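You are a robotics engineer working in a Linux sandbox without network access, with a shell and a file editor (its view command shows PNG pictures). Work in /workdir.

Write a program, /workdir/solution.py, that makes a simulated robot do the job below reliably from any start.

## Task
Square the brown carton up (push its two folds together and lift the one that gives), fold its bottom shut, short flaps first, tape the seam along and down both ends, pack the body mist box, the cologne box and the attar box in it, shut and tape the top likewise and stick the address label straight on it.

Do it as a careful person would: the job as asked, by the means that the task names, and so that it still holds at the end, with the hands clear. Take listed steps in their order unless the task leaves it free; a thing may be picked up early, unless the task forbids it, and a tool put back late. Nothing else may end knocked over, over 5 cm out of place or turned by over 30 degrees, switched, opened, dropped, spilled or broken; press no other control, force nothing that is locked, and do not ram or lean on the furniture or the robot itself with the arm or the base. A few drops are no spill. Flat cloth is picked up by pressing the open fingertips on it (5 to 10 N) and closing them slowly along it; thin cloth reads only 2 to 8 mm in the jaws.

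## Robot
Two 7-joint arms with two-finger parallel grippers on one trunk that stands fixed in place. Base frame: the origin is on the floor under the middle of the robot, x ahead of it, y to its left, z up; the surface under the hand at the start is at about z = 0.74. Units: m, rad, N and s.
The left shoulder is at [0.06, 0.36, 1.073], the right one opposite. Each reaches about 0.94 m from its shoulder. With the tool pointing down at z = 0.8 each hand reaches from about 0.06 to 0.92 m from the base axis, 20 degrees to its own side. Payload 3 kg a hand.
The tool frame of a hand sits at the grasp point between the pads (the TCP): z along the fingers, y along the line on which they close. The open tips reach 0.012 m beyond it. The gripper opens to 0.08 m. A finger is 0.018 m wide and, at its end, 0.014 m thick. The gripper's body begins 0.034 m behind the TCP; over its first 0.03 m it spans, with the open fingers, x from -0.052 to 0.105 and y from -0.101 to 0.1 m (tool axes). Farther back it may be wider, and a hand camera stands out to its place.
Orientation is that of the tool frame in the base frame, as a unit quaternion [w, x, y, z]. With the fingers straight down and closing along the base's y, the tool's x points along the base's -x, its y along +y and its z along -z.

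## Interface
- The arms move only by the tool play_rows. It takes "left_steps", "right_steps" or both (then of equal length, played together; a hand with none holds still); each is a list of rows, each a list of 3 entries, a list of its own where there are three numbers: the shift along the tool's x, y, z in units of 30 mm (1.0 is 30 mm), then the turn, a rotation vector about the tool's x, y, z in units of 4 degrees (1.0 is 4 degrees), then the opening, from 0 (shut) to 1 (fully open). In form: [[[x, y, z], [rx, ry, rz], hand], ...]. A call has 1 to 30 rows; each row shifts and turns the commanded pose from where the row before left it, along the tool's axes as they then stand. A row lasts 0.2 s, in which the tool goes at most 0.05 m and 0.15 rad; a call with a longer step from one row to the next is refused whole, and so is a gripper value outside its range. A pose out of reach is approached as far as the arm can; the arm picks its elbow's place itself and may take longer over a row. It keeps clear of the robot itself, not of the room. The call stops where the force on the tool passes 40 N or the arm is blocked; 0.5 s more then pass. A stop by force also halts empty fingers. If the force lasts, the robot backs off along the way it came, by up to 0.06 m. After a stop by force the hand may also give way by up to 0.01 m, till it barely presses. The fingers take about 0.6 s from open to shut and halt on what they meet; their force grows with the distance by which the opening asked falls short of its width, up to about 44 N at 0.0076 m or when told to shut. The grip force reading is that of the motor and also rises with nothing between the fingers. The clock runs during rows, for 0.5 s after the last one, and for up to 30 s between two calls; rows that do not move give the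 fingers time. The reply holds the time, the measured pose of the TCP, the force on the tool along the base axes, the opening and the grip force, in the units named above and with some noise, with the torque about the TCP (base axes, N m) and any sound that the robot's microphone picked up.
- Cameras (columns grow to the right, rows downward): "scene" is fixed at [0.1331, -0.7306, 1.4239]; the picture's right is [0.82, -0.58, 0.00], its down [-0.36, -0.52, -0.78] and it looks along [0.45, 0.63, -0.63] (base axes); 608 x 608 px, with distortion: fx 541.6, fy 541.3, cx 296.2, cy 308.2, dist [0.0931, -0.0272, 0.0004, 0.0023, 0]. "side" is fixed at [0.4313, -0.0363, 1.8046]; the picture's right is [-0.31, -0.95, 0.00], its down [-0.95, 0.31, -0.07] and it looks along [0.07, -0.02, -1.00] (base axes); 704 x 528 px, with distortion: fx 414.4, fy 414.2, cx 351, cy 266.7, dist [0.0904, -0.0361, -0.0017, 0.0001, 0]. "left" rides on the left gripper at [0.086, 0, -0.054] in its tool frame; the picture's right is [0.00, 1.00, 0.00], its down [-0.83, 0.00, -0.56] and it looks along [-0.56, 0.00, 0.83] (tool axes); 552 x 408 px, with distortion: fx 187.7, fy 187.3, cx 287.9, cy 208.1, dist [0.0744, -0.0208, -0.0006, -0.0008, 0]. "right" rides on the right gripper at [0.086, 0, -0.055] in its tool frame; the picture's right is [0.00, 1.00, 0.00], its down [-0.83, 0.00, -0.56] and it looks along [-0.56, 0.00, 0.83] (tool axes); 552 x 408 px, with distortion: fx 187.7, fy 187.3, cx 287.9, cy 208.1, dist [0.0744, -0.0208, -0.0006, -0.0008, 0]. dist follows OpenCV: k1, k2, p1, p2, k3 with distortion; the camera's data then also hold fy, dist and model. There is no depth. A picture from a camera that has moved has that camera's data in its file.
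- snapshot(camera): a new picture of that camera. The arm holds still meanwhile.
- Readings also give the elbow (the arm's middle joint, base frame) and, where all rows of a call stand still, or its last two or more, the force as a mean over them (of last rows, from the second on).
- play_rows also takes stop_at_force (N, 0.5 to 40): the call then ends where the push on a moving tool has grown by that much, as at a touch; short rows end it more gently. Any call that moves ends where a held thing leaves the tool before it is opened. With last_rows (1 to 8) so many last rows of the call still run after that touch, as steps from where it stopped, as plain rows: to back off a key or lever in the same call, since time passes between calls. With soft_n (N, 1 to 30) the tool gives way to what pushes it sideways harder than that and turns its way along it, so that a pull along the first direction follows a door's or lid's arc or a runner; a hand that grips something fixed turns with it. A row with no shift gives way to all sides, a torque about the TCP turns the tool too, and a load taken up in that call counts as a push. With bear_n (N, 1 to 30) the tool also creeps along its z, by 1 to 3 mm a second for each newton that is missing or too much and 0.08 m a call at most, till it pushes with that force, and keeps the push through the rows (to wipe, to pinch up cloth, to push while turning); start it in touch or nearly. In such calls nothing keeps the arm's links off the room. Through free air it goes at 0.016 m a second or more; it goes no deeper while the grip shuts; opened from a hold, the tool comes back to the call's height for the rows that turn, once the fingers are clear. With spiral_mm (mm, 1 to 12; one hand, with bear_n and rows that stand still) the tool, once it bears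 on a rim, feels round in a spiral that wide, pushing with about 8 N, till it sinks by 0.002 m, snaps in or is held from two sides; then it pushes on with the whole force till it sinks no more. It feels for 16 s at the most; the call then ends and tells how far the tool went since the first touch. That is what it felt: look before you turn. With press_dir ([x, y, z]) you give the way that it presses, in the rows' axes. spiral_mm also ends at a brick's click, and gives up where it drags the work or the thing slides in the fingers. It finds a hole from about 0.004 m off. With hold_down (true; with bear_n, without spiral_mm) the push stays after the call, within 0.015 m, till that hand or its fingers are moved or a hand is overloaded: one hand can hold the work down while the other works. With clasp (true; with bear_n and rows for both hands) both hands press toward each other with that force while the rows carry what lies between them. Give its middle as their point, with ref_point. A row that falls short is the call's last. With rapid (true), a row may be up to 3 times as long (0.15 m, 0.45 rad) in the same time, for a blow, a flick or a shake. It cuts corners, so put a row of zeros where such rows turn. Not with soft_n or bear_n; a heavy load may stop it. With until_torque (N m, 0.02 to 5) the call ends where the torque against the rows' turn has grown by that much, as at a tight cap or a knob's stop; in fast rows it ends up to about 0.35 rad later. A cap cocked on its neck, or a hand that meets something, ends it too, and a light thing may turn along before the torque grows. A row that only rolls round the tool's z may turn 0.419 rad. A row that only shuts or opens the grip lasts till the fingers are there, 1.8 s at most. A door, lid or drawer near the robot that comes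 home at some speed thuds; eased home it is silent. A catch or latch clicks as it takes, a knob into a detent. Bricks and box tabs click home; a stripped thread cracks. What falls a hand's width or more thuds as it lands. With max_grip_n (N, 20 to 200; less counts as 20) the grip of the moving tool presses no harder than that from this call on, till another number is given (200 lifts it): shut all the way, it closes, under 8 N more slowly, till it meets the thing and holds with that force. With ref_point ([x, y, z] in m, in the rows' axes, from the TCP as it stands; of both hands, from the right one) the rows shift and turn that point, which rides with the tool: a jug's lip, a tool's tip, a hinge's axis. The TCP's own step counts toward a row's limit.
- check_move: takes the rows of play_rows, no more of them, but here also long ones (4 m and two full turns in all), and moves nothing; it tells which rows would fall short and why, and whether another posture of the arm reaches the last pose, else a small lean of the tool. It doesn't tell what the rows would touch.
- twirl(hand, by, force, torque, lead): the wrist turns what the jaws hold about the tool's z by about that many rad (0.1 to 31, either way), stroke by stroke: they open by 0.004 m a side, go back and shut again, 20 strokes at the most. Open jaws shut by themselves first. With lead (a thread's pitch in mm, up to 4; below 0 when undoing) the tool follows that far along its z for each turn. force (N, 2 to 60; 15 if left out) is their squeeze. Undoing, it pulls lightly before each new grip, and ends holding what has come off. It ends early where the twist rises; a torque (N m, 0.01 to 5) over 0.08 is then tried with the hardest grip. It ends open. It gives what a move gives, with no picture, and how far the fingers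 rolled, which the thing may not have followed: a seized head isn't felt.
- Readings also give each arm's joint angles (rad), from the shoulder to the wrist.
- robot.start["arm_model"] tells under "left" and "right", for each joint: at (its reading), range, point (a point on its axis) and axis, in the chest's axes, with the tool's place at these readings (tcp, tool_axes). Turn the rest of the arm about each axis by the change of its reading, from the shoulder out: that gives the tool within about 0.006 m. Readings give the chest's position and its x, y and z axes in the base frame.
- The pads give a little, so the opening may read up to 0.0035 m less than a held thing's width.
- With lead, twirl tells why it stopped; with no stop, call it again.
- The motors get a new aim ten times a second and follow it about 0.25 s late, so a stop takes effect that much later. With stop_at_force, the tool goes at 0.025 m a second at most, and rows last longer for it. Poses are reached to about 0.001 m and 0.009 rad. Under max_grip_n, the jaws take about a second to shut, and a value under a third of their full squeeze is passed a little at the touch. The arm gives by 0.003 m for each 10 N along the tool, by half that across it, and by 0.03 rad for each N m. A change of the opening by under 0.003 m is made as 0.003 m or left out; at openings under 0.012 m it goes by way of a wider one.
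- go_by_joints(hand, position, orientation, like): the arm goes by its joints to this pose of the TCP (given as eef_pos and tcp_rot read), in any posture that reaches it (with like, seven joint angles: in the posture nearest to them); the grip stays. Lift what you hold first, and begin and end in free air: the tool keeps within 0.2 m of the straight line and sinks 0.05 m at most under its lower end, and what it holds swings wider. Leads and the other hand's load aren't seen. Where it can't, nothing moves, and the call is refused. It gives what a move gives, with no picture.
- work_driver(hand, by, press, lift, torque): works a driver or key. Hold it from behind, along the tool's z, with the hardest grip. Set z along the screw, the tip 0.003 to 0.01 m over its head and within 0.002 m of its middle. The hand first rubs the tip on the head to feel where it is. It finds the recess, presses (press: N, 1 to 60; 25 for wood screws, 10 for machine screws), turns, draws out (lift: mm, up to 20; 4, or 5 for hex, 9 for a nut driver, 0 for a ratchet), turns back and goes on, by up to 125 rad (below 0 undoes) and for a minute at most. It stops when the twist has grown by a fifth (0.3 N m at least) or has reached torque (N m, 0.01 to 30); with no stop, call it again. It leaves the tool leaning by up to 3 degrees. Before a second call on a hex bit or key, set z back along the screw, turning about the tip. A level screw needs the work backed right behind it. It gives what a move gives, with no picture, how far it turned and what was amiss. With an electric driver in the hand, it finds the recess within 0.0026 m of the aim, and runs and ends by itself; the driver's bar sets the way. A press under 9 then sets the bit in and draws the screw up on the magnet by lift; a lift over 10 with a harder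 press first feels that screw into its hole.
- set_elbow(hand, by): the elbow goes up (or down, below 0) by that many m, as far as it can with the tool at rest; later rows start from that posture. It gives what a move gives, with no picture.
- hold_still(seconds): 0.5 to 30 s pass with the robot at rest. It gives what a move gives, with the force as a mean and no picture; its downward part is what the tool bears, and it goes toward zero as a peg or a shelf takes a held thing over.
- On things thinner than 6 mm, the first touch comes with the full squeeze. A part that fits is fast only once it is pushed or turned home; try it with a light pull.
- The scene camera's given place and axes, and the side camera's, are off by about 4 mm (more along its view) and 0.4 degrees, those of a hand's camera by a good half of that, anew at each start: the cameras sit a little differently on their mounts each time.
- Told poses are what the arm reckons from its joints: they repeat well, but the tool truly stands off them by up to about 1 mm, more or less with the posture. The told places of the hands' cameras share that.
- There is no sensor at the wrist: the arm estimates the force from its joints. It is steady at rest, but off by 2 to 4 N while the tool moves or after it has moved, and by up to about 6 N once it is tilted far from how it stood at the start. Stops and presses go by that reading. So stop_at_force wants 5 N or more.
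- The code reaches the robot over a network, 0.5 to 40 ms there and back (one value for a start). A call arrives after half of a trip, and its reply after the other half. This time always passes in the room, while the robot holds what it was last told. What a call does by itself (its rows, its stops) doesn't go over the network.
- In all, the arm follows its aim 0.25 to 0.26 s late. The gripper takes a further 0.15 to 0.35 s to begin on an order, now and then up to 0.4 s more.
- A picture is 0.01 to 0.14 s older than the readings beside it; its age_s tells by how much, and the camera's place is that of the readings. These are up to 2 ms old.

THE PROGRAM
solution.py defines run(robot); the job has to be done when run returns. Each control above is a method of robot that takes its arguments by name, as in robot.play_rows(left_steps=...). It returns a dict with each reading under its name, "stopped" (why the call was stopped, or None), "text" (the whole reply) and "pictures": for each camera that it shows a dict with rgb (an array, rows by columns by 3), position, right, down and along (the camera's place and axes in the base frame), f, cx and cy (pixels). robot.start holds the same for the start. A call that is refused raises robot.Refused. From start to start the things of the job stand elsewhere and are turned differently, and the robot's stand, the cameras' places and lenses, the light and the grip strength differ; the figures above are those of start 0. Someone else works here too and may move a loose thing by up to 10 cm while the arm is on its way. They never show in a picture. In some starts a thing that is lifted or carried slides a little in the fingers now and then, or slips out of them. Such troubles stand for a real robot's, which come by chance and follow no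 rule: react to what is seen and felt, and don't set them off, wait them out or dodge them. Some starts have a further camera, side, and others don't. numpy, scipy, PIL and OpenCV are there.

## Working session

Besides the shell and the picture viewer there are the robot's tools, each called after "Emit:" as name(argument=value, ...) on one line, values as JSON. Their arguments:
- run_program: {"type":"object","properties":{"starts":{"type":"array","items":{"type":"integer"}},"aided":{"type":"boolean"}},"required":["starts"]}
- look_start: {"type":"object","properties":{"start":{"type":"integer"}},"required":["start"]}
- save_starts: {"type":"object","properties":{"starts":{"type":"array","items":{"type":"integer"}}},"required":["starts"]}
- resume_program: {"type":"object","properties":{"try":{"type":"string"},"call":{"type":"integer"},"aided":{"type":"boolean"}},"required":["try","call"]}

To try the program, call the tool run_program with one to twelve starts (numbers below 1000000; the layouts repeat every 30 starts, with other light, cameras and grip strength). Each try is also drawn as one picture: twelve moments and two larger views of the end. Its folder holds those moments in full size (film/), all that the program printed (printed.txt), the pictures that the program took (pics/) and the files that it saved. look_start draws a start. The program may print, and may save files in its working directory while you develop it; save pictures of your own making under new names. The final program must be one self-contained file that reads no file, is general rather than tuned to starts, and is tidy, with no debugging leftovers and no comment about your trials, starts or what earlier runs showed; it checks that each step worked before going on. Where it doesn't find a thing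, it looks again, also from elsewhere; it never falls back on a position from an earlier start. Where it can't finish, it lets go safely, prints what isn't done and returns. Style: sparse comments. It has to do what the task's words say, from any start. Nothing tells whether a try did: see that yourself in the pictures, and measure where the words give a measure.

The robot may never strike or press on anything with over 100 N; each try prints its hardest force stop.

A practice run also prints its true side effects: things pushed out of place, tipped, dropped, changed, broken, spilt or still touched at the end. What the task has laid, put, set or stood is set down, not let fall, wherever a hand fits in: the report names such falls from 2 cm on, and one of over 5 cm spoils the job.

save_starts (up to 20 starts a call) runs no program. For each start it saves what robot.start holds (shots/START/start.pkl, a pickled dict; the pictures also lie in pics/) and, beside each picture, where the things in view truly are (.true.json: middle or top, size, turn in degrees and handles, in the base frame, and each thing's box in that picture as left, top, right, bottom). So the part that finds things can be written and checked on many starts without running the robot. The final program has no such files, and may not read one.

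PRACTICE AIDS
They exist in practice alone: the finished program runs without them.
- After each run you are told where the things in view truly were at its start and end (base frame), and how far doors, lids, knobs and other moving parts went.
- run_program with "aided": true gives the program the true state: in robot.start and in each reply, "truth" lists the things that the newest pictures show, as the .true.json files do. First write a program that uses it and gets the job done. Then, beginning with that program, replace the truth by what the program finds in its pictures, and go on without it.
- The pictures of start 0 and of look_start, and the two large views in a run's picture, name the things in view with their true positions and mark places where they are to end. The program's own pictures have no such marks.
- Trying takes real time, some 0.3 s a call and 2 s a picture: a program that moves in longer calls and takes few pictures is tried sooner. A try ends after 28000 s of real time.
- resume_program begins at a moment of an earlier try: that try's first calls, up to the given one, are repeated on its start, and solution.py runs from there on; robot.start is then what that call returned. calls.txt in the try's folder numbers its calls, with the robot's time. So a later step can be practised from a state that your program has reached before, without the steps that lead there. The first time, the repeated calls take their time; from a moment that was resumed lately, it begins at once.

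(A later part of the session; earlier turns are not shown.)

```bash
cd /workdir && cat src/e_poses.py src/i_keys.py
```

```text
# ---------------------------------------------------------------- the things, and how the hands meet them
# The standing carton's frame has x along the seam, toward where the tape ends, and lies at the height of its rim.
# A pair holds the left and the right hand's pose.

TABLE = 0.74
CARD, FLAP = 0.0035, 0.0705
INNER = vec(0.1, 0.07, 0)
OUTER = INNER + CARD
SIDES = -X, X, -Y, Y
UPENDED, UPRIGHT = TABLE + 0.168, TABLE + 0.1
SHUT = 0.0055
TIP = 0.012
FLAT = vec(0.1685, 0.122, 0)
BOX = vec(0.05, 0.026, 0.018)
LABEL = vec(0.038, 0.04, 0)
FEEDER = 0.075
HUB = vec(0.0356, 0.0093, 0.054)
ROLLER = vec(0.1363, -0.0485, 0.029)
GUN_GRIP = pose((-0.04, -0.0175, 0.029), down(0))
GUN_SHAPE = np.vstack([balls(np.linspace((-0.14, -0.0175, 0.029), (-0.03, -0.0175, 0.029), 6), 0.017),
                       balls([HUB + (0.03 * cos(a), 0.03 * sin(a), -0.025) for a in range(0, 360, 45)], 0.032),
                       balls(np.linspace((0.02, -0.04, 0.029), (0.13, -0.04, 0.029), 4), 0.029)])
BOX_SHAPE = balls(grid([-0.032, 0, 0.032], [-0.008, 0.008], [0.018]), 0.021)
LABEL_GRIP = pose((0.032, -0.031, FEEDER), axes((-cos(38), 0, -sin(38)), -Y))


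def rectangle(half, z):
    return vec((-1, -1, 0), (1, -1, 0), (1, 1, 0), (-1, 1, 0)) * half + Z * z


def hoops(*outlines):
    return balls(np.vstack([np.linspace(c, np.roll(c, -1, 0), 9).reshape(-1, 3) for c in outlines]), 0)


def carton_shape(rim):
    return hoops(*(rectangle(OUTER, z) for z in (TABLE - rim + 0.02, TABLE - rim + 0.07, FLAP)))


def on_flap(out, angle, along, off=0.0):
    """A point on the flap at the side `out`, folded in by that angle, `off` its inner face."""
    hinge = out * INNER + Z * CARD * abs(out[1])
    return hinge + (Z * cos(angle) - out * sin(angle)) * along + (out * cos(angle) + Z * sin(angle)) * off


def tips_at(point, out, tilt):
    """The hand leans toward `out` by tilt, with its camera on that side."""
    return pose(point, axes(-Z * cos(tilt) - out * sin(tilt), out * cos(tilt) - Z * sin(tilt))) @ shift(z=-TIP)


def corners_at(point, out, tilt):
    """The leading corners of both fingertips at a point."""
    return tips_at(point, out, tilt) @ shift(0.009 if tilt <= 90 else -0.009)


def dragging(height):
    return vec(*(tips_at(out * 0.095 + Z * height, out, 0) for out in (-X, X)))


def at_folds(gap_width):
    return vec(corners_at(vec(-0.166 - gap_width, 0, 0.0035), -X, 8), corners_at(vec(0.165 + gap_width, 0, 0.0085), X, 20))


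def lifting_fold(angle):
    return vec(at_folds(0)[0], corners_at(vec(0.03 + 0.135 * cos(angle), 0, 0.004 + 0.14 * sin(angle)), X, 20))


def between_folds(angle, tilts=(90, 90), gap_width=0.0):
    """The hands at the two folds of the carton, which is open by that angle, in the frame of the line between them."""
    half = math.hypot(0.1 + 0.07 * cos(angle), 0.07 * sin(angle)) + gap_width
    return vec(*(corners_at(out * half, out, tilt) for out, tilt in zip((-X, X), tilts)))


def pushing(inside, height, tilt=0):
    """The back of one finger of each open hand on a short flap, the other finger outside the wall."""
    hand = turn(X, -tilt) @ pose(Z * TIP, axes(-Z, -Y))
    return vec(*(pose(out * (INNER[0] - inside + 0.056) + (0, -0.03 * sin(tilt), height + 0.009 * sin(tilt))) @ hand
                 for out in (-X, X)))


def pinching(height):
    return vec(*(tips_at(vec(0.05, 0.072, 0) * s + Z * (0.044 + height), X * s, 15) for s in (-1, 1)))


def on_edge(out, angle):
    return tips_at(on_flap(out, angle, FLAP, CARD), out, np.interp(angle, (-30, 0, 56, 90), (50, 45, 42, 27)) + 5 * out[1])


def splaying(axis, angle):
    tilt = np.interp(angle, (-100, -50, 16), (-10, 0, 30 if axis[1] else 10))
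    return vec(*(tips_at(on_flap(out, angle, 0.058, -0.009 * abs(cos(angle + tilt))), out, tilt) for out in (-axis, axis)))


def raising(angle):
    return vec(*(corners_at(on_flap(out, angle, FLAP, CARD) - Z * 0.014, out, tilt) for out, tilt in ((-Y, 0), (Y, 22))))


def clasping(gap_width, tilt):
    """The open fingers astride two opposite upright edges, in the frame of the line between them."""
    return vec(*(corners_at(out * (0.1106 + gap_width) + Z * math.copysign(0.009, 90 - tilt), out, tilt) for out in (-X, X)))


def rolling(along, height, facing, slope, depth=0.0):
    """The hand with the gun, whose roller is pressed `depth` into a point of the seam's plane."""
    centre = vec(along, 0, SHUT + height) + vec(cos(facing), 0, sin(facing)) * (depth - 0.0155)
    return pose(centre, axes(Y, vec(cos(slope), 0, sin(slope)))) @ pose(-ROLLER) @ GUN_GRIP


def box_grip(offset=0.036, roll=0, pitch=0):
    return shift(offset, 0, 0.034) @ turn(X, roll) @ turn(Y, pitch) @ pose(r=axes(-Z, X))


def box_in(along, roll, pitch, floor):
    """A box lies across the carton with one end just over the floor: the hand does not fit in any deeper."""
    box = pose(r=Rotation.from_rotvec(np.radians([-pitch, roll, 0])).as_matrix() @ rot(Z, -90))
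    corner = min(rectangle(BOX, 0), key=lambda c: apply(box, c)[2])
    low, hand = apply(box, corner), box @ box_grip()
    return shift(along + corner[1] - low[0], -0.028 - hand[1, 3], TABLE - UPRIGHT + floor - low[2]) @ hand


def labelling(height, back=0.0):
    return pose((0.031, -0.005, SHUT + height), axes((0, -cos(18), -sin(18)), X)) @ shift(z=-0.07 - back)


FOLD_LINE = shift(z=-0.0455) @ turn(Z, 38) @ turn(X, -90)
OVERBEND = 134
ON_SHORT_FLAPS = pose((0, -0.035, 0.0075), axes(-Z, -Y))
ON_SEAM = pose((0.03, 0, SHUT + 0.0023), axes(-Z, X - Y)) @ turn(Y, -15) @ shift(z=-TIP)
BESIDE_SEAM = tips_at(vec(0, -0.053, SHUT + 0.005), -Y, 36)
ON_LABEL = tips_at(vec(0, 0.013, SHUT + 0.004), -Y, 25)
BOX_PLACES = box_in(0.063, -18, 21, 0.008), box_in(-0.063, 18, 21, 0.008), box_in(0, 0, 25, 0.007)
# The roller's way: along the seam, height over the top, the direction in which it presses, the gun's slope.
UP_FIRST_END = [(-0.1035, height, 0, -65) for height in (-0.054, -0.04, -0.024, -0.007)]
ONTO_SEAM = [(-0.0955, 0, -90, -72), (-0.08, 0, -90, -76), (-0.06, 0, -90, -80)]
ALONG_SEAM = [(along, 0, -90, slope) for along, slope in ((-0.025, -92), (0.01, -103), (0.045, -115), (0.075, -127), (0.099, -138))]
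DOWN_SECOND_END = [(0.1035, height, -180, -142) for height in (-0.009, -0.03, -0.052)]
ROUND_FIRST_EDGE = [(-0.1035, -0.004, -20, -66, -0.003), (-0.1035, -0.001, -45, -68, 0), (-0.1, 0, -75, -70, 0.004),
                    (*ONTO_SEAM[0], 0.004)]
ROUND_SECOND_EDGE = [(0.1035, 0, -100, -140, 0), (0.1035, 0, -140, -142, 0.003), (0.1035, -0.003, -180, -142, 0.006),
                     (*DOWN_SECOND_END[0], 0.005)]
CUTTING = [(0.1035, -0.052, -180, slope) for slope in range(-136, -119, 3)]


# ---------------------------------------------------------------- what each stage asks of the arms
# A key holds, for one hand or both, a pose in the carton's frame and the shape of the hand with its load.

def pair_keys(opening, *pairs):
    return [{hand: (t, hand_shape(opening)) for hand, t in zip(HANDS, pair)} for pair in pairs]


def room_for(frame, keys):
    return np.vstack([moved(frame @ t, shape) for key in keys for t, shape in key.values()])


# The line between two opposite upright edges, about which the carton is turned over: before and after.
DIAGONAL = shift(z=-0.051) @ turn(Z, 31.75)
TURNED_DIAGONAL = shift(z=-0.041) @ turn(Z, -31.75) @ turn(X, 180)
WITH_GUN = np.vstack([hand_shape(0.02), moved(inv(GUN_GRIP), GUN_SHAPE)])
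FLAT_SHAPE = hoops(rectangle(FLAT, 0.005), rectangle(FLAT * 0.6, 0.005))
RISING_SHAPE = hoops(*(rectangle(FLAT, z) for z in (0.005, 0.04, FEEDER)))
OVERBENT_SHAPE = hoops(*(apply(turn(Z, 38), vec((-0.075, 0, z), (0.073, -0.145, z), (0.075, 0, z), (-0.073, 0.145, z)))
                         for z in (-0.15, -0.093, FLAP)))
SPLAYED_SHAPE = np.vstack([carton_shape(UPRIGHT), hoops(*(rectangle(OUTER + out * FLAP, 0) for out in (X, Y)))])
DRAGGING = pair_keys(0.07, dragging(0.005), dragging(0.1))
SQUEEZING = pair_keys(0.05, at_folds(0.014), above(at_folds(0.014), 0.1), lifting_fold(25))
ERECTING = pair_keys(0.05, FOLD_LINE @ between_folds(OVERBEND), FOLD_LINE @ between_folds(60, gap_width=0.02))
CARRYING = pair_keys(0.06, pinching(0))
FOLDING = pair_keys(0.08, pushing(-0.02, 0.045), pushing(0.024, -0.024))
SHUTTING = pair_keys(0.08, (ON_SHORT_FLAPS, on_edge(Y, -10)), (ON_SHORT_FLAPS, on_edge(Y, 56)),
                     (on_edge(-Y, -15), on_edge(Y, 56)), (on_edge(-Y, 28), on_edge(Y, 88))) + [
    {L: (left, hand_shape(0.08)), R: (rolling(*point), WITH_GUN)}
    for left, point in ((ON_SEAM, (*UP_FIRST_END[0], -0.02)), (ON_SEAM, UP_FIRST_END[0]), (ON_SEAM, ONTO_SEAM[-1]),
                        (BESIDE_SEAM, DOWN_SECOND_END[-1]), (BESIDE_SEAM, (*CUTTING[2], -0.03)))]
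LIFTING = pair_keys(0.036, *(DIAGONAL @ clasping(width, 76) for width in (0, 0.025)))
LOWERING = pair_keys(0.036, *(TURNED_DIAGONAL @ clasping(width, 104) for width in (0, 0.025)))
PACKING = pair_keys(0.04, *(splaying(axis, angle) for axis in (X, Y) for angle in (16, -90)), pushing(-0.08, 0.02, 20),
                    pushing(0.024, -0.02, 20), raising(-65), raising(15)) + [{L: (t, hand_shape(0.06))} for t in BOX_PLACES] + CARRYING
LABELLING = pair_keys(0.03, (ON_LABEL, labelling(0)), (ON_LABEL, labelling(0, 0.04)))
AT_BOX = [{L: (shift(z=-back), hand_shape(0.07))} for back in (0, 0.06, 0.12, 0.25)]
# For each stage: the height of the rim, the yaws to choose from, the keys, and the carton's shape.
STAGES = {"erect": (UPENDED, range(-144, -111, 8), ERECTING + FOLDING + CARRYING, OVERBENT_SHAPE),
          "bottom": (UPENDED, range(-200, -111, 8), SHUTTING + LIFTING + CARRYING, carton_shape(UPENDED)),
          "turned": (UPRIGHT, range(-84, -51, 8), LOWERING + CARRYING, carton_shape(UPRIGHT)),
          "pack": (UPRIGHT, range(-152, -95, 8), PACKING, SPLAYED_SHAPE),
          "top": (UPRIGHT, range(-200, -111, 8), SHUTTING + LABELLING + CARRYING, carton_shape(UPRIGHT))}
SPLAYED = -50, -50, -40, -40
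PACKING_GRIPS = vec(*(turn(Z, yaw) @ box_grip() for yaw in (0, 180)))
PARKING_GRIPS = vec(*(turn(Z, yaw) @ box_grip(offset, roll, pitch)
                      for pitch, offset, roll, yaw in grid((0, -25, 25), (0, 0.03, -0.03), (0, 15, -15), (0, 180))))
```

```bash
cd /workdir && cat src/j_job.py
```

```text
# ---------------------------------------------------------------- the job

def need(condition, trouble):
    if not condition:
        raise Failed(trouble)


class Roller:
    """Leads the gun's roller over the carton with a steady push, and learns from the push where both truly are."""

    def __init__(self, arms, carton):
        self.arms, self.carton = arms, carton
        self.offsets, self.doubt = np.zeros(3), np.diag([0.004, 0.003, 0.003]) ** 2
        self.idle, self.width = None, arms.width(R)

    @staticmethod
    def effect(slope):
        """How the roller's offset along and across the gun, and the carton's along the seam, move the one on the other."""
        return vec((cos(slope), sin(slope), -1), (0, 0, 0), (sin(slope), -cos(slope), 0))

    @staticmethod
    def lever(point):
        return 0.179 * sin(point[3] + 10 - point[2])

    def give(self, point):
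        return 0.00025 + 0.033 * self.lever(point) ** 2

    def hand(self, point, force=0.0, clear=0.0):
        """The pose to ask for, so that the arm, yielding to the force, has the roller at the point."""
        t = rolling(*point, 0.00025 * force - clear)
        bend = turn(Y, deg(0.033 * force * self.lever(point)), t[:3, 3])
        return self.carton @ pose(-self.effect(point[3]) @ self.offsets) @ bend @ t

    def learn(self, point, excess):
        row = vec(cos(point[2]), 0, sin(point[2])) @ self.effect(point[3])
        gain = self.doubt @ row / (row @ self.doubt @ row + (0.0004 + self.give(point)) ** 2)
        self.offsets += gain * excess
        self.doubt += 0.0006 ** 2 * np.eye(3) - np.outer(gain, row @ self.doubt)

    def touch(self, point, force=4):
        clear, give = self.hand(point, clear=0.012), self.give(point)
        self.arms.reach(right=self.hand(point, clear=0.025), level=self.carton[2, 3] + 0.24)
        self.arms.move(right=clear, speed=0.05, rest=3)
        self.idle = self.arms.force(R)
        depth = self.arms.press({R: clear}, {R: self.carton[:3, 0]}, force, give, reach=0.02, first=0.008)[R]
        self.learn(point, 0.012 + force * give - depth)

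    def push(self, point):
        """From the force reading, and on a long lever rather from how far the roller lags."""
        arms, give = self.arms, self.give(point)
        lag = np.subtract(*(apply(t @ inv(GUN_GRIP), ROLLER) for t in (arms.aim[R], arms.measured(R))))
        force = np.average([self.idle - arms.force(R), lag / give], 0, [0.0007 ** 2, give ** 2])
        return force @ self.carton[:3, :3] @ vec(cos(point[2]), 0, sin(point[2]))

    def roll(self, points, twist=0.72):
        """twist is the torque that the fingers are to bear; not much more pries them open."""
        for point in points:
            force = twist / max(0.07, abs(self.lever(point)))
            for _ in range(5):
                self.arms.move(right=self.hand(point, force), speed=0.04, spin=0.25, rest=2)
                if point in CUTTING and "snap" in self.arms.heard:
                    return True
                push, pried = self.push(point), max(0, self.arms.width(R) - self.width - 0.0002) / 0.017
                excess = (push - force) * self.give(point) + pried * abs(self.lever(point))
                self.learn(point, excess - 0.001 * (push < 1.5))
                if excess > -0.2 * force * self.give(point):
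                    break
            need(push > 1.5 and self.arms.width(R) > 0.015, "the roller lost the carton")
        return False

    def hop(self, *points):
        """Goes round an edge without pressing, since the roller would catch on the ends of the flaps."""
        self.arms.move(right=[self.hand(point, clear=clear) for *point, clear in points], speed=0.03)


class Job:
    def __init__(self, robot):
        self.arms = Arms(robot)
        self.scene = Scene(self.arms)
        self.loose, self.loads = list(BOXES), {}
        self.stands, self.rooms = {}, {}
        self.middle, self.upright = None, False

    def steps(self):
        return [("finding the things", self.look), ("squaring the carton up", self.erect),
                ("folding the short bottom flaps", self.fold_short), ("shutting and taping the bottom", self.shut),
                ("turning the carton over", self.turn_over), ("opening the top", self.splay),
                *(("packing the " + name, self.pack) for name in BOXES),
                ("folding the short top flaps", self.fold_short), ("shutting and taping the top", self.shut),
                ("sticking the label on", self.stick_label)]

    def attempt(self, step, tries=3):
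        for left in reversed(range(tries)):
            try:
                return step()
            except Failed:
                self.let_go()
                if not left:
                    raise

    def let_go(self):
        """Takes the hands off the work and puts back what they hold."""
        arms = self.arms
        arms.move(**{h: arms.aim[h] @ shift(z=-0.02 * (h not in self.loads)) for h in HANDS}, speed=0.04)
        arms.rise(*HANDS, level=1.12)
        for hand in list(self.loads):
            self.put(hand, self.loads[hand])
        arms.rest(*HANDS)

    # ------------------------------------------------------------ room to work

    def look(self):
        scene = self.scene
        scene.survey(["tape gun", "label", "leaflet", "flat carton", *BOXES])
        self.middle = flat_pose(max(0.45, scene.near + 0.12), 0, TABLE + 0.26, -90)
        for stage, beside in ("bottom", None), ("erect", "bottom"), ("top", "bottom"), ("pack", "top"), ("turned", "pack"):
            rim, yaws, keys, body = STAGES[stage]
            frames = scene.stands(rim, yaws)
            scores = scene.rate(frames, keys, body)
            if stage in ("bottom", "top"):
                chain = self.arms.chains[R]
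                at_gun = balls(chain.links(chain.postures(scene.places["tape gun"] @ GUN_GRIP)[0])[0], GIRTH / 2)
                scores = np.minimum(scores, [clearance(at_gun, [(t @ ON_SEAM, (0.06, 0.1, 0.25))]) / 0.03 for t in frames])
            if stage == "top":
                at_label = moved(scene.places["label"] @ vec(shift(0.05), pose()) @ LABEL_GRIP, hand_shape(0.04))
                scores = np.minimum(scores, [clearance(at_label, carton_blocks(t, SPLAYED)[:1]) / 0.02 for t in frames])
            stand = choose(frames, scores, self.stands.get(beside, self.middle))
            way = scene.way(stand, self.stands[beside], carton_shape(rim)) if stage in ("erect", "pack", "turned") else stand
            self.stands[stage] = stand
            self.rooms[stage] = np.vstack([room_for(stand, keys), moved(stand, body), moved(way, carton_shape(rim))])
        del self.rooms["top"]

    def settle(self, stage):
        """Carries the open carton by its long flaps, just over the table, to where the stage is worked."""
        arms, scene, goal = self.arms, self.scene, self.stands[stage]
        for _ in range(4):
            scene.measure_carton()
            self.make_room()
            if gap(scene.carton, goal)[0] < 0.012 and gap(scene.carton, goal)[1] < rad(4):
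                return
            way = scene.way(scene.carton, goal, carton_shape(goal[2, 3]))
            arms.reach(*scene.carton @ pinching(0), grip=0.07)
            arms.grip(HANDS, 0, 20)
            arms.both([t @ pinching(0.008) for t in way] + [goal @ pinching(0)], speed=0.08, spin=0.5, rest=1)
            arms.grip(HANDS, 0.06)
            scene.carton, scene.flaps[2:] = goal, 0
        raise Failed("the carton could not be carried to its place")

    def make_room(self):
        """Moves aside the boxes that are in the way, or that the hand could not take for packing."""
        scene = self.scene
        room, later = np.vstack(list(self.rooms.values())), carton_blocks(self.stands["pack"], SPLAYED)
        for _ in range(6):
            todo = [name for name in self.loose if clearance(room, [(scene.places[name] @ shift(z=BOX[2]), BOX)]) < 0.015
                    or self.best_grip(name, PACKING_GRIPS, scene.blocks(name, "flat carton") + later)[0] < 0.4]
            if not todo:
                return
            name = max(self.loose, key=lambda n: min(0.5, self.best_grip(n, PARKING_GRIPS)[0]) + 0.45 * (n in todo))
            grip = self.take_box(name, PARKING_GRIPS)
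            scene.places[name] = scene.parking(name, grip, room, later)
            self.put(L, scene.places[name] @ grip)

    # ------------------------------------------------------------ taking and putting

    def hover(self, name, hands_at, level=HIGH):
        """Goes over a thing, and follows it until a look from there agrees with the look before."""
        scene = self.scene
        for _ in range(5):
            place = scene.places[name]
            goals = hands_at(place)
            close = all(gap(t, self.arms.aim[h])[0] < 0.03 for h, t in goals.items())
            self.arms.reach(**goals, level=0 if close else level, grip=0.08)
            if not scene.see(name, scene.shoot(*goals), within=0.13):
                scene.survey([name], list(goals))
            elif gap(place, scene.places[name])[0] < 0.008 and abs(wrap(yaw_of(inv(place) @ scene.places[name]), 180)) < 6:
                return scene.places[name]
        raise Failed(f"the {name} was not found where it was")

    def best_grip(self, name, grips, blocks=None):
        frames = self.scene.places[name] @ grips
        scores = self.scene.rate(frames, AT_BOX, blocks=blocks or self.scene.around_box(name))
        best = (np.minimum(scores, 0.7) - 0.004 * np.arange(len(grips)) + 0.05 * (frames[:, 1, 0] - frames[:, 0, 0])).argmax()
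        return scores[best], grips[best]

    def take(self, hand, goal, opening, width, force):
        arms = self.arms
        arms.move(**{hand: [above(goal, z) for z in (0.07, 0.05, 0.035, 0.02, 0.01, 0)]}, grip=opening, speed=0.15, rest=1)
        arms.grip([hand], max(0, width - 0.022), force)
        need(abs(arms.width(hand) - width) < 0.005, "the fingers missed what they were to take")
        self.loads[hand] = goal
        arms.move(**{hand: above(goal, 0.015)}, speed=0.04, rest=2)
        self.check_load(hand, width)

    def check_load(self, hand, width):
        if self.arms.width(hand) < width - 0.007:
            del self.loads[hand]
            raise Failed("a thing slipped out of the fingers")

    def take_box(self, name, grips):
        self.hover(name, lambda place: {L: above(place @ self.best_grip(name, grips)[1], 0.12)})
        grip = self.best_grip(name, grips)[1]
        self.take(L, self.scene.places[name] @ grip, 0.07, 2 * BOX[1], 20)
        return grip

    def put(self, hand, goal):
        arms = self.arms
        arms.reach(**{hand: above(goal, 0.012)}, level=HIGH if self.scene.carton is not None else TABLE + 0.15)
        arms.move(**{hand: above(goal, -0.001)}, speed=0.02, rest=1)
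        arms.grip([hand], arms.width(hand) + 0.02)
        del self.loads[hand]
        arms.rise(hand, level=TABLE + 0.15)

    # ------------------------------------------------------------ squaring up

    def look_at_flat(self):
        def hands_at(place):
            middle = place[:3, 3]
            return {h: viewing(np.clip(middle + (-0.04, 0.17 * SIDE[h], 0.36), (0.38, -9, 0), (0.62, 9, 9)),
                               middle + (0.03, 0.03 * SIDE[h], 0), X) for h in HANDS}
        return self.hover("flat carton", hands_at)

    def lay_out(self):
        """Slides the flat carton to where both folds can be reached."""
        arms, scene = self.arms, self.scene
        frames = vec(*(flat_pose(scene.near + x, y, TABLE, yaw)
                       for x, y, yaw in grid((0.1, 0.125, 0.15, 0.18, 0.22), np.arange(-0.25, 0.11, 0.04), (-100, -90, -80))))
        for _ in range(4):
            start = goal = self.look_at_flat()
            scores, score = scene.rate(frames, SQUEEZING, RISING_SHAPE), scene.rate(start, SQUEEZING, RISING_SHAPE)[0]
            if score < 0.5 * scores.max() or abs(yaw_of(start) + 92) > 16:
                goal = choose(frames, scores, start)
            way = scene.way(start, goal, FLAT_SHAPE)
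            self.rooms["flat"] = np.vstack([room_for(goal, SQUEEZING), moved(start if goal is start else way, FLAT_SHAPE)])
            before = arms.last["clock"]
            self.make_room()
            if goal is start:
                return start if arms.last["clock"] == before else self.look_at_flat()
            options = [shift(y=y) @ turn(Z, yaw) for yaw, y in grid((0, 20, -20, 35, -35), (0, 0.02, -0.02, 0.04, -0.04))
                       if abs(y) + 0.095 * abs(sin(yaw)) < 0.076]
            option = max(options, key=lambda t: min(0.7, scene.rate(vec(start, goal) @ t, DRAGGING).min()))
            over = dict(zip(HANDS, start @ option @ dragging(0.02)))
            arms.reach(**over, grip=0.07, level=TABLE + 0.15)
            arms.press(over, {L: -Z, R: -Z}, 8, 0.0003, first=0.009)
            hold = inv(start) @ vec(arms.aim[L], arms.aim[R])
            arms.both([t @ hold for t in way[1:]], speed=0.06, spin=0.4, rest=1)
            scene.places["flat carton"] = goal
        raise Failed("the flat carton could not be slid clear")

    def erect(self):
        arms, scene = self.arms, self.scene
        flat = self.lay_out()
        arms.reach(*flat @ at_folds(0.014), grip=0.05, level=TABLE + 0.15)
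        arms.both(flat @ at_folds(0), speed=0.02, rest=2)
        arms.both([flat @ lifting_fold(angle) for angle in range(5, 26, 5)], speed=0.04, rest=2)
        ends = [apply(t, (-0.009, 0, TIP)) for t in lifting_fold(25)]
        slope = deg(math.asin(unit(ends[1] - ends[0])[2]))
        low = flat @ pose((ends[0] + ends[1]) / 2, rot(Y, -slope))
        frames = [above(low, z) for z in (0.025, 0.05, 0.075)]
        frames += [blend(frames[-1], self.middle, min(1, f)) for f in np.arange(1, 13) / 5]
        angles = np.interp(range(15), (0, 7, 14), (28, 55, 100))
        tilts = [(np.interp(a, (25, 55, 100), (8 - slope, 20, 90)), np.interp(a, (25, 55, 100), (20 + slope, 30, 90))) for a in angles]
        del scene.places["flat carton"], self.rooms["flat"]
        arms.both([frame @ between_folds(a, tilt) for frame, a, tilt in zip(frames, angles, tilts)] + [
            self.middle @ between_folds(OVERBEND)], speed=0.08, spin=0.5)
        line = self.stands["erect"] @ FOLD_LINE
        frames = [self.middle @ turn(X, -roll) for roll in range(10, 91, 10)]
        frames += [blend(frames[-1], above(line, 0.1), f) for f in (0.25, 0.5, 0.75, 1)] + [above(line, 0.02)]
        arms.both([frame @ between_folds(OVERBEND) for frame in frames], speed=0.08, spin=0.5)
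        arms.both([line @ between_folds(OVERBEND), line @ between_folds(60, gap_width=0.02)], speed=0.04)
        scene.carton = self.stands["erect"]
        self.withdraw(turn(X, -90) @ between_folds(90, gap_width=0.1))

    def withdraw(self, pair):
        """Level hands turn down again only where they point across their forearms, lest a wrist lock."""
        self.arms.reach(*above(self.middle, 0.11) @ pair, level=TABLE + 0.37)
        self.arms.rest(*HANDS)

    # ------------------------------------------------------------ folding and taping

    def fold_short(self):
        arms, scene = self.arms, self.scene
        scene.measure_carton()
        way = [(-0.02, 0.045), (0.028, 0.032), (0.028, 0), (0.024, -0.02 if self.upright else -0.024),
               (0.04, -0.014), (0.042, 0.004), (0.035, 0.03), (0.02, 0.1)]
        way = [scene.carton @ pushing(*point, tilt=20 * self.upright)
               for point in [(-0.08, 0.02), (-0.06, 0.02), (-0.045, 0.028)] * self.upright + way]
        arms.reach(*way[0], grip=0.08)
        arms.both(way[1:-4], speed=0.04, rest=10)
        arms.both(way[-4:], speed=0.05)
        scene.flaps[:2], scene.skew = 80, 0.0
        if self.upright:
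            arms.reach(*scene.carton @ raising(-65), grip=0.06)
            arms.both([scene.carton @ raising(angle) for angle in range(-55, 16, 10)], speed=0.04, rest=10)
            arms.both([scene.carton @ raising(angle) for angle in (0, -15, -30, -45)], speed=0.06)
            scene.flaps[2:] = -10

    def shut(self):
        arms, scene = self.arms, self.scene
        stage = "top" if self.upright else "bottom"
        self.settle(stage)
        self.fold_long()
        scene.measure_carton([R])
        self.tape()
        arms.rest(*HANDS)

    def fold_long(self):
        arms, scene = self.arms, self.scene
        carton = scene.carton
        level = carton[2, 3] + 0.12

        def edge(out, first, last):
            return [carton @ on_edge(out, angle) for angle in np.linspace(first, last, 2 + int(abs(last - first) / 12))]

        near, far = np.minimum(scene.flaps[2:], 0) - 12
        arms.reach(carton @ ON_SHORT_FLAPS, carton @ shift(y=0.05, z=0.03) @ on_edge(Y, far), grip=0.08)
        arms.move(right=carton @ on_edge(Y, far), speed=0.08)
        arms.move(right=edge(Y, far, 56), speed=0.035, rest=1)
        arms.move([above(arms.aim[L], 0.03), above(carton @ shift(y=-0.03) @ ON_SHORT_FLAPS, 0.11)], speed=0.1)
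        arms.reach(carton @ shift(y=-0.02) @ on_edge(-Y, near), level=level)
        arms.move(right=edge(Y, 56, 88), speed=0.035)
        arms.move(edge(-Y, near, 28), speed=0.035, rest=2)
        arms.move(right=edge(Y, 88, 40) + [carton @ shift(y=0.06, z=0.05) @ on_edge(Y, 40)], speed=0.08)
        arms.move(edge(-Y, 28, 88), speed=0.035, rest=15)
        arms.move(edge(-Y, 88, 40), speed=0.08)
        arms.rest(R)
        arms.reach(above(carton @ ON_SEAM, 0.055), level=level)
        arms.play({L: [(above(carton @ ON_SEAM, z), np.interp(z, (0.005, 0.045), (0.045, 0.08))) for z in np.linspace(0.05, 0, 13)]})
        scene.flaps[:] = 90
        self.hold(carton @ ON_SEAM, 20)

    def hold(self, start, force):
        """The left hand, which already bears on the flaps, goes down until it holds the carton with that force."""
        for depth in np.arange(0.002, 0.0125, 0.0015):
            self.arms.move(above(start, -depth), speed=0.02, rest=2)
            if self.arms.force(L)[2] > force - 3:
                return
        raise Failed("the hand did not come down on the flaps")

    def tape(self):
        arms, carton = self.arms, self.scene.carton
        place = self.hover("tape gun", lambda at: {R: above(at @ GUN_GRIP, 0.16)})
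        self.take(R, place @ GUN_GRIP, 0.06, 0.022, 200)
        roller = Roller(arms, carton)
        roller.touch(UP_FIRST_END[0])
        roller.roll(UP_FIRST_END, 1.0)
        roller.hop(*ROUND_FIRST_EDGE)
        roller.roll(ONTO_SEAM)
        arms.move(above(arms.aim[L], 0.04), speed=0.05)
        arms.travel(carton @ shift(0, -0.01, 0.04) @ BESIDE_SEAM, grip=0.08)
        arms.move([above(carton @ BESIDE_SEAM, 0.015), carton @ BESIDE_SEAM], speed=0.05)
        self.hold(carton @ BESIDE_SEAM, 16)
        roller.roll(ALONG_SEAM)
        roller.hop(*ROUND_SECOND_EDGE)
        roller.roll(DOWN_SECOND_END)
        cut = roller.roll(CUTTING)
        arms.move(right=pose(carton[:3, 0] * 0.04) @ arms.aim[R], speed=0.05)
        need(cut, "the tape was not cut")
        arms.move(above(arms.aim[L], 0.1), above(arms.aim[R], 0.1), speed=0.12)
        self.put(R, self.loads[R])

    # ------------------------------------------------------------ packing

    def turn_over(self):
        arms, scene = self.arms, self.scene
        scene.measure_carton()
        start = scene.carton @ DIAGONAL
        end = self.stands["turned"] @ TURNED_DIAGONAL
        arms.reach(*above(self.middle, 0.11) @ clasping(0.1, 76), grip=0.036)
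        arms.reach(*start @ clasping(0.025, 76))
        depth = arms.press(dict(zip(HANDS, start @ clasping(0.006, 76))), {L: start[:3, 0], R: -start[:3, 0]}, 10, 0.0004, first=0.006)
        width = 0.006 - (depth[L] + depth[R]) / 2
        frames = [blend(above(start, 0.11), self.middle, f) for f in np.linspace(0, 1, 5)]
        frames += [self.middle @ turn(X, -spin) for spin in range(20, 181, 20)]
        frames += [blend(frames[-1], above(end, 0.11), f) for f in (0.25, 0.5, 0.75, 1)]
        arms.both([above(start, 0.043) @ clasping(width, 76), *(frame @ clasping(width, 90) for frame in frames),
                   above(end, 0.025) @ clasping(width, 104)], speed=0.08, spin=0.55)
        arms.both(end @ clasping(width, 104), speed=0.025, rest=2)
        arms.both(above(end, 0.002) @ clasping(0.025, 104), speed=0.04)
        scene.carton, scene.flaps[:], self.upright = self.stands["turned"], 0, True
        del self.rooms["bottom"]
        self.withdraw(turn(X, 180) @ clasping(0.1, 104))

    def splay(self):
        arms, scene = self.arms, self.scene
        self.settle("pack")
        for axis, most in (Y, -80), (X, -98):
            arms.reach(*scene.carton @ splaying(axis, 16), grip=0.04, level=TABLE + 0.25)
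            arms.both([scene.carton @ splaying(axis, angle) for angle in np.linspace(0, most, 9)], speed=0.04, rest=5)
            arms.both([scene.carton @ splaying(axis, angle) for angle in np.linspace(most, 0.35 * most, 4)], speed=0.06)
        scene.flaps[:] = SPLAYED
        scene.measure_carton()
        arms.rest(*HANDS)

    def pack(self):
        arms, scene = self.arms, self.scene
        name = self.loose[0]
        goal = scene.carton @ BOX_PLACES[-len(self.loose)]
        self.take_box(name, PACKING_GRIPS)
        arms.reach(above(goal, 0.16))
        self.check_load(L, 2 * BOX[1])
        arms.move(above(goal, 0.02), speed=0.1)
        arms.move(goal, speed=0.03, rest=2)
        arms.grip([L], 0.062)
        del self.loads[L], scene.places[name], self.loose[0]
        arms.rise(L)

    # ------------------------------------------------------------ the label

    def stick_label(self):
        arms, scene = self.arms, self.scene
        scene.measure_carton()
        arms.rest(L)
        carton = scene.carton
        place = self.hover("label", lambda at: {R: at @ pose((0.02, -0.03, FEEDER + 0.13), axes(-Z, -Y))})
        arms.reach(right=place @ shift(0.05) @ LABEL_GRIP, grip=0.04, level=TABLE + 0.22)
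        arms.move(right=place @ LABEL_GRIP, speed=0.04, rest=1)
        arms.move(right=above(place @ LABEL_GRIP, 0.006), speed=0.006, grip=0, max_grip_n=20, rest=3)
        arms.move(right=[place @ shift(x, -0.002, z) @ LABEL_GRIP for x, z in ((0, 0.012), (0.003, 0.03), (0.008, 0.1))], speed=0.03)
        arms.reach(carton @ shift(y=-0.02, z=0.09) @ ON_LABEL, carton @ labelling(0.03), level=TABLE + 0.22)
        arms.move(right=carton @ labelling(0.0005), speed=0.03, rest=2)
        arms.move(above(carton @ ON_LABEL, 0.01), grip=0.03, speed=0.08)
        arms.press({L: above(carton @ ON_LABEL, 0.004)}, {L: -Z}, 5, 0.0004, first=0.003)
        arms.move(right=carton @ labelling(0.004), grip=0.008, rest=5)
        arms.move(right=[carton @ labelling(0.002, 0.012), carton @ labelling(0.002, 0.04)], speed=0.025)
        arms.move(above(arms.aim[L], 0.07), carton @ labelling(0.05, 0.06), speed=0.06)
        arms.rest(*HANDS)
        scene.measure_carton()


def run(robot):
    job = Job(robot)
    steps = job.steps()
    for k, (_, step) in enumerate(steps):
        try:
            job.attempt(step)
        except (Failed, robot.Refused) as trouble:
            print(f"Stopped: {trouble}. Not done: " + "; ".join(name for name, _ in steps[k:]) + ".")
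            return
    job.arms.rest(*HANDS)
```

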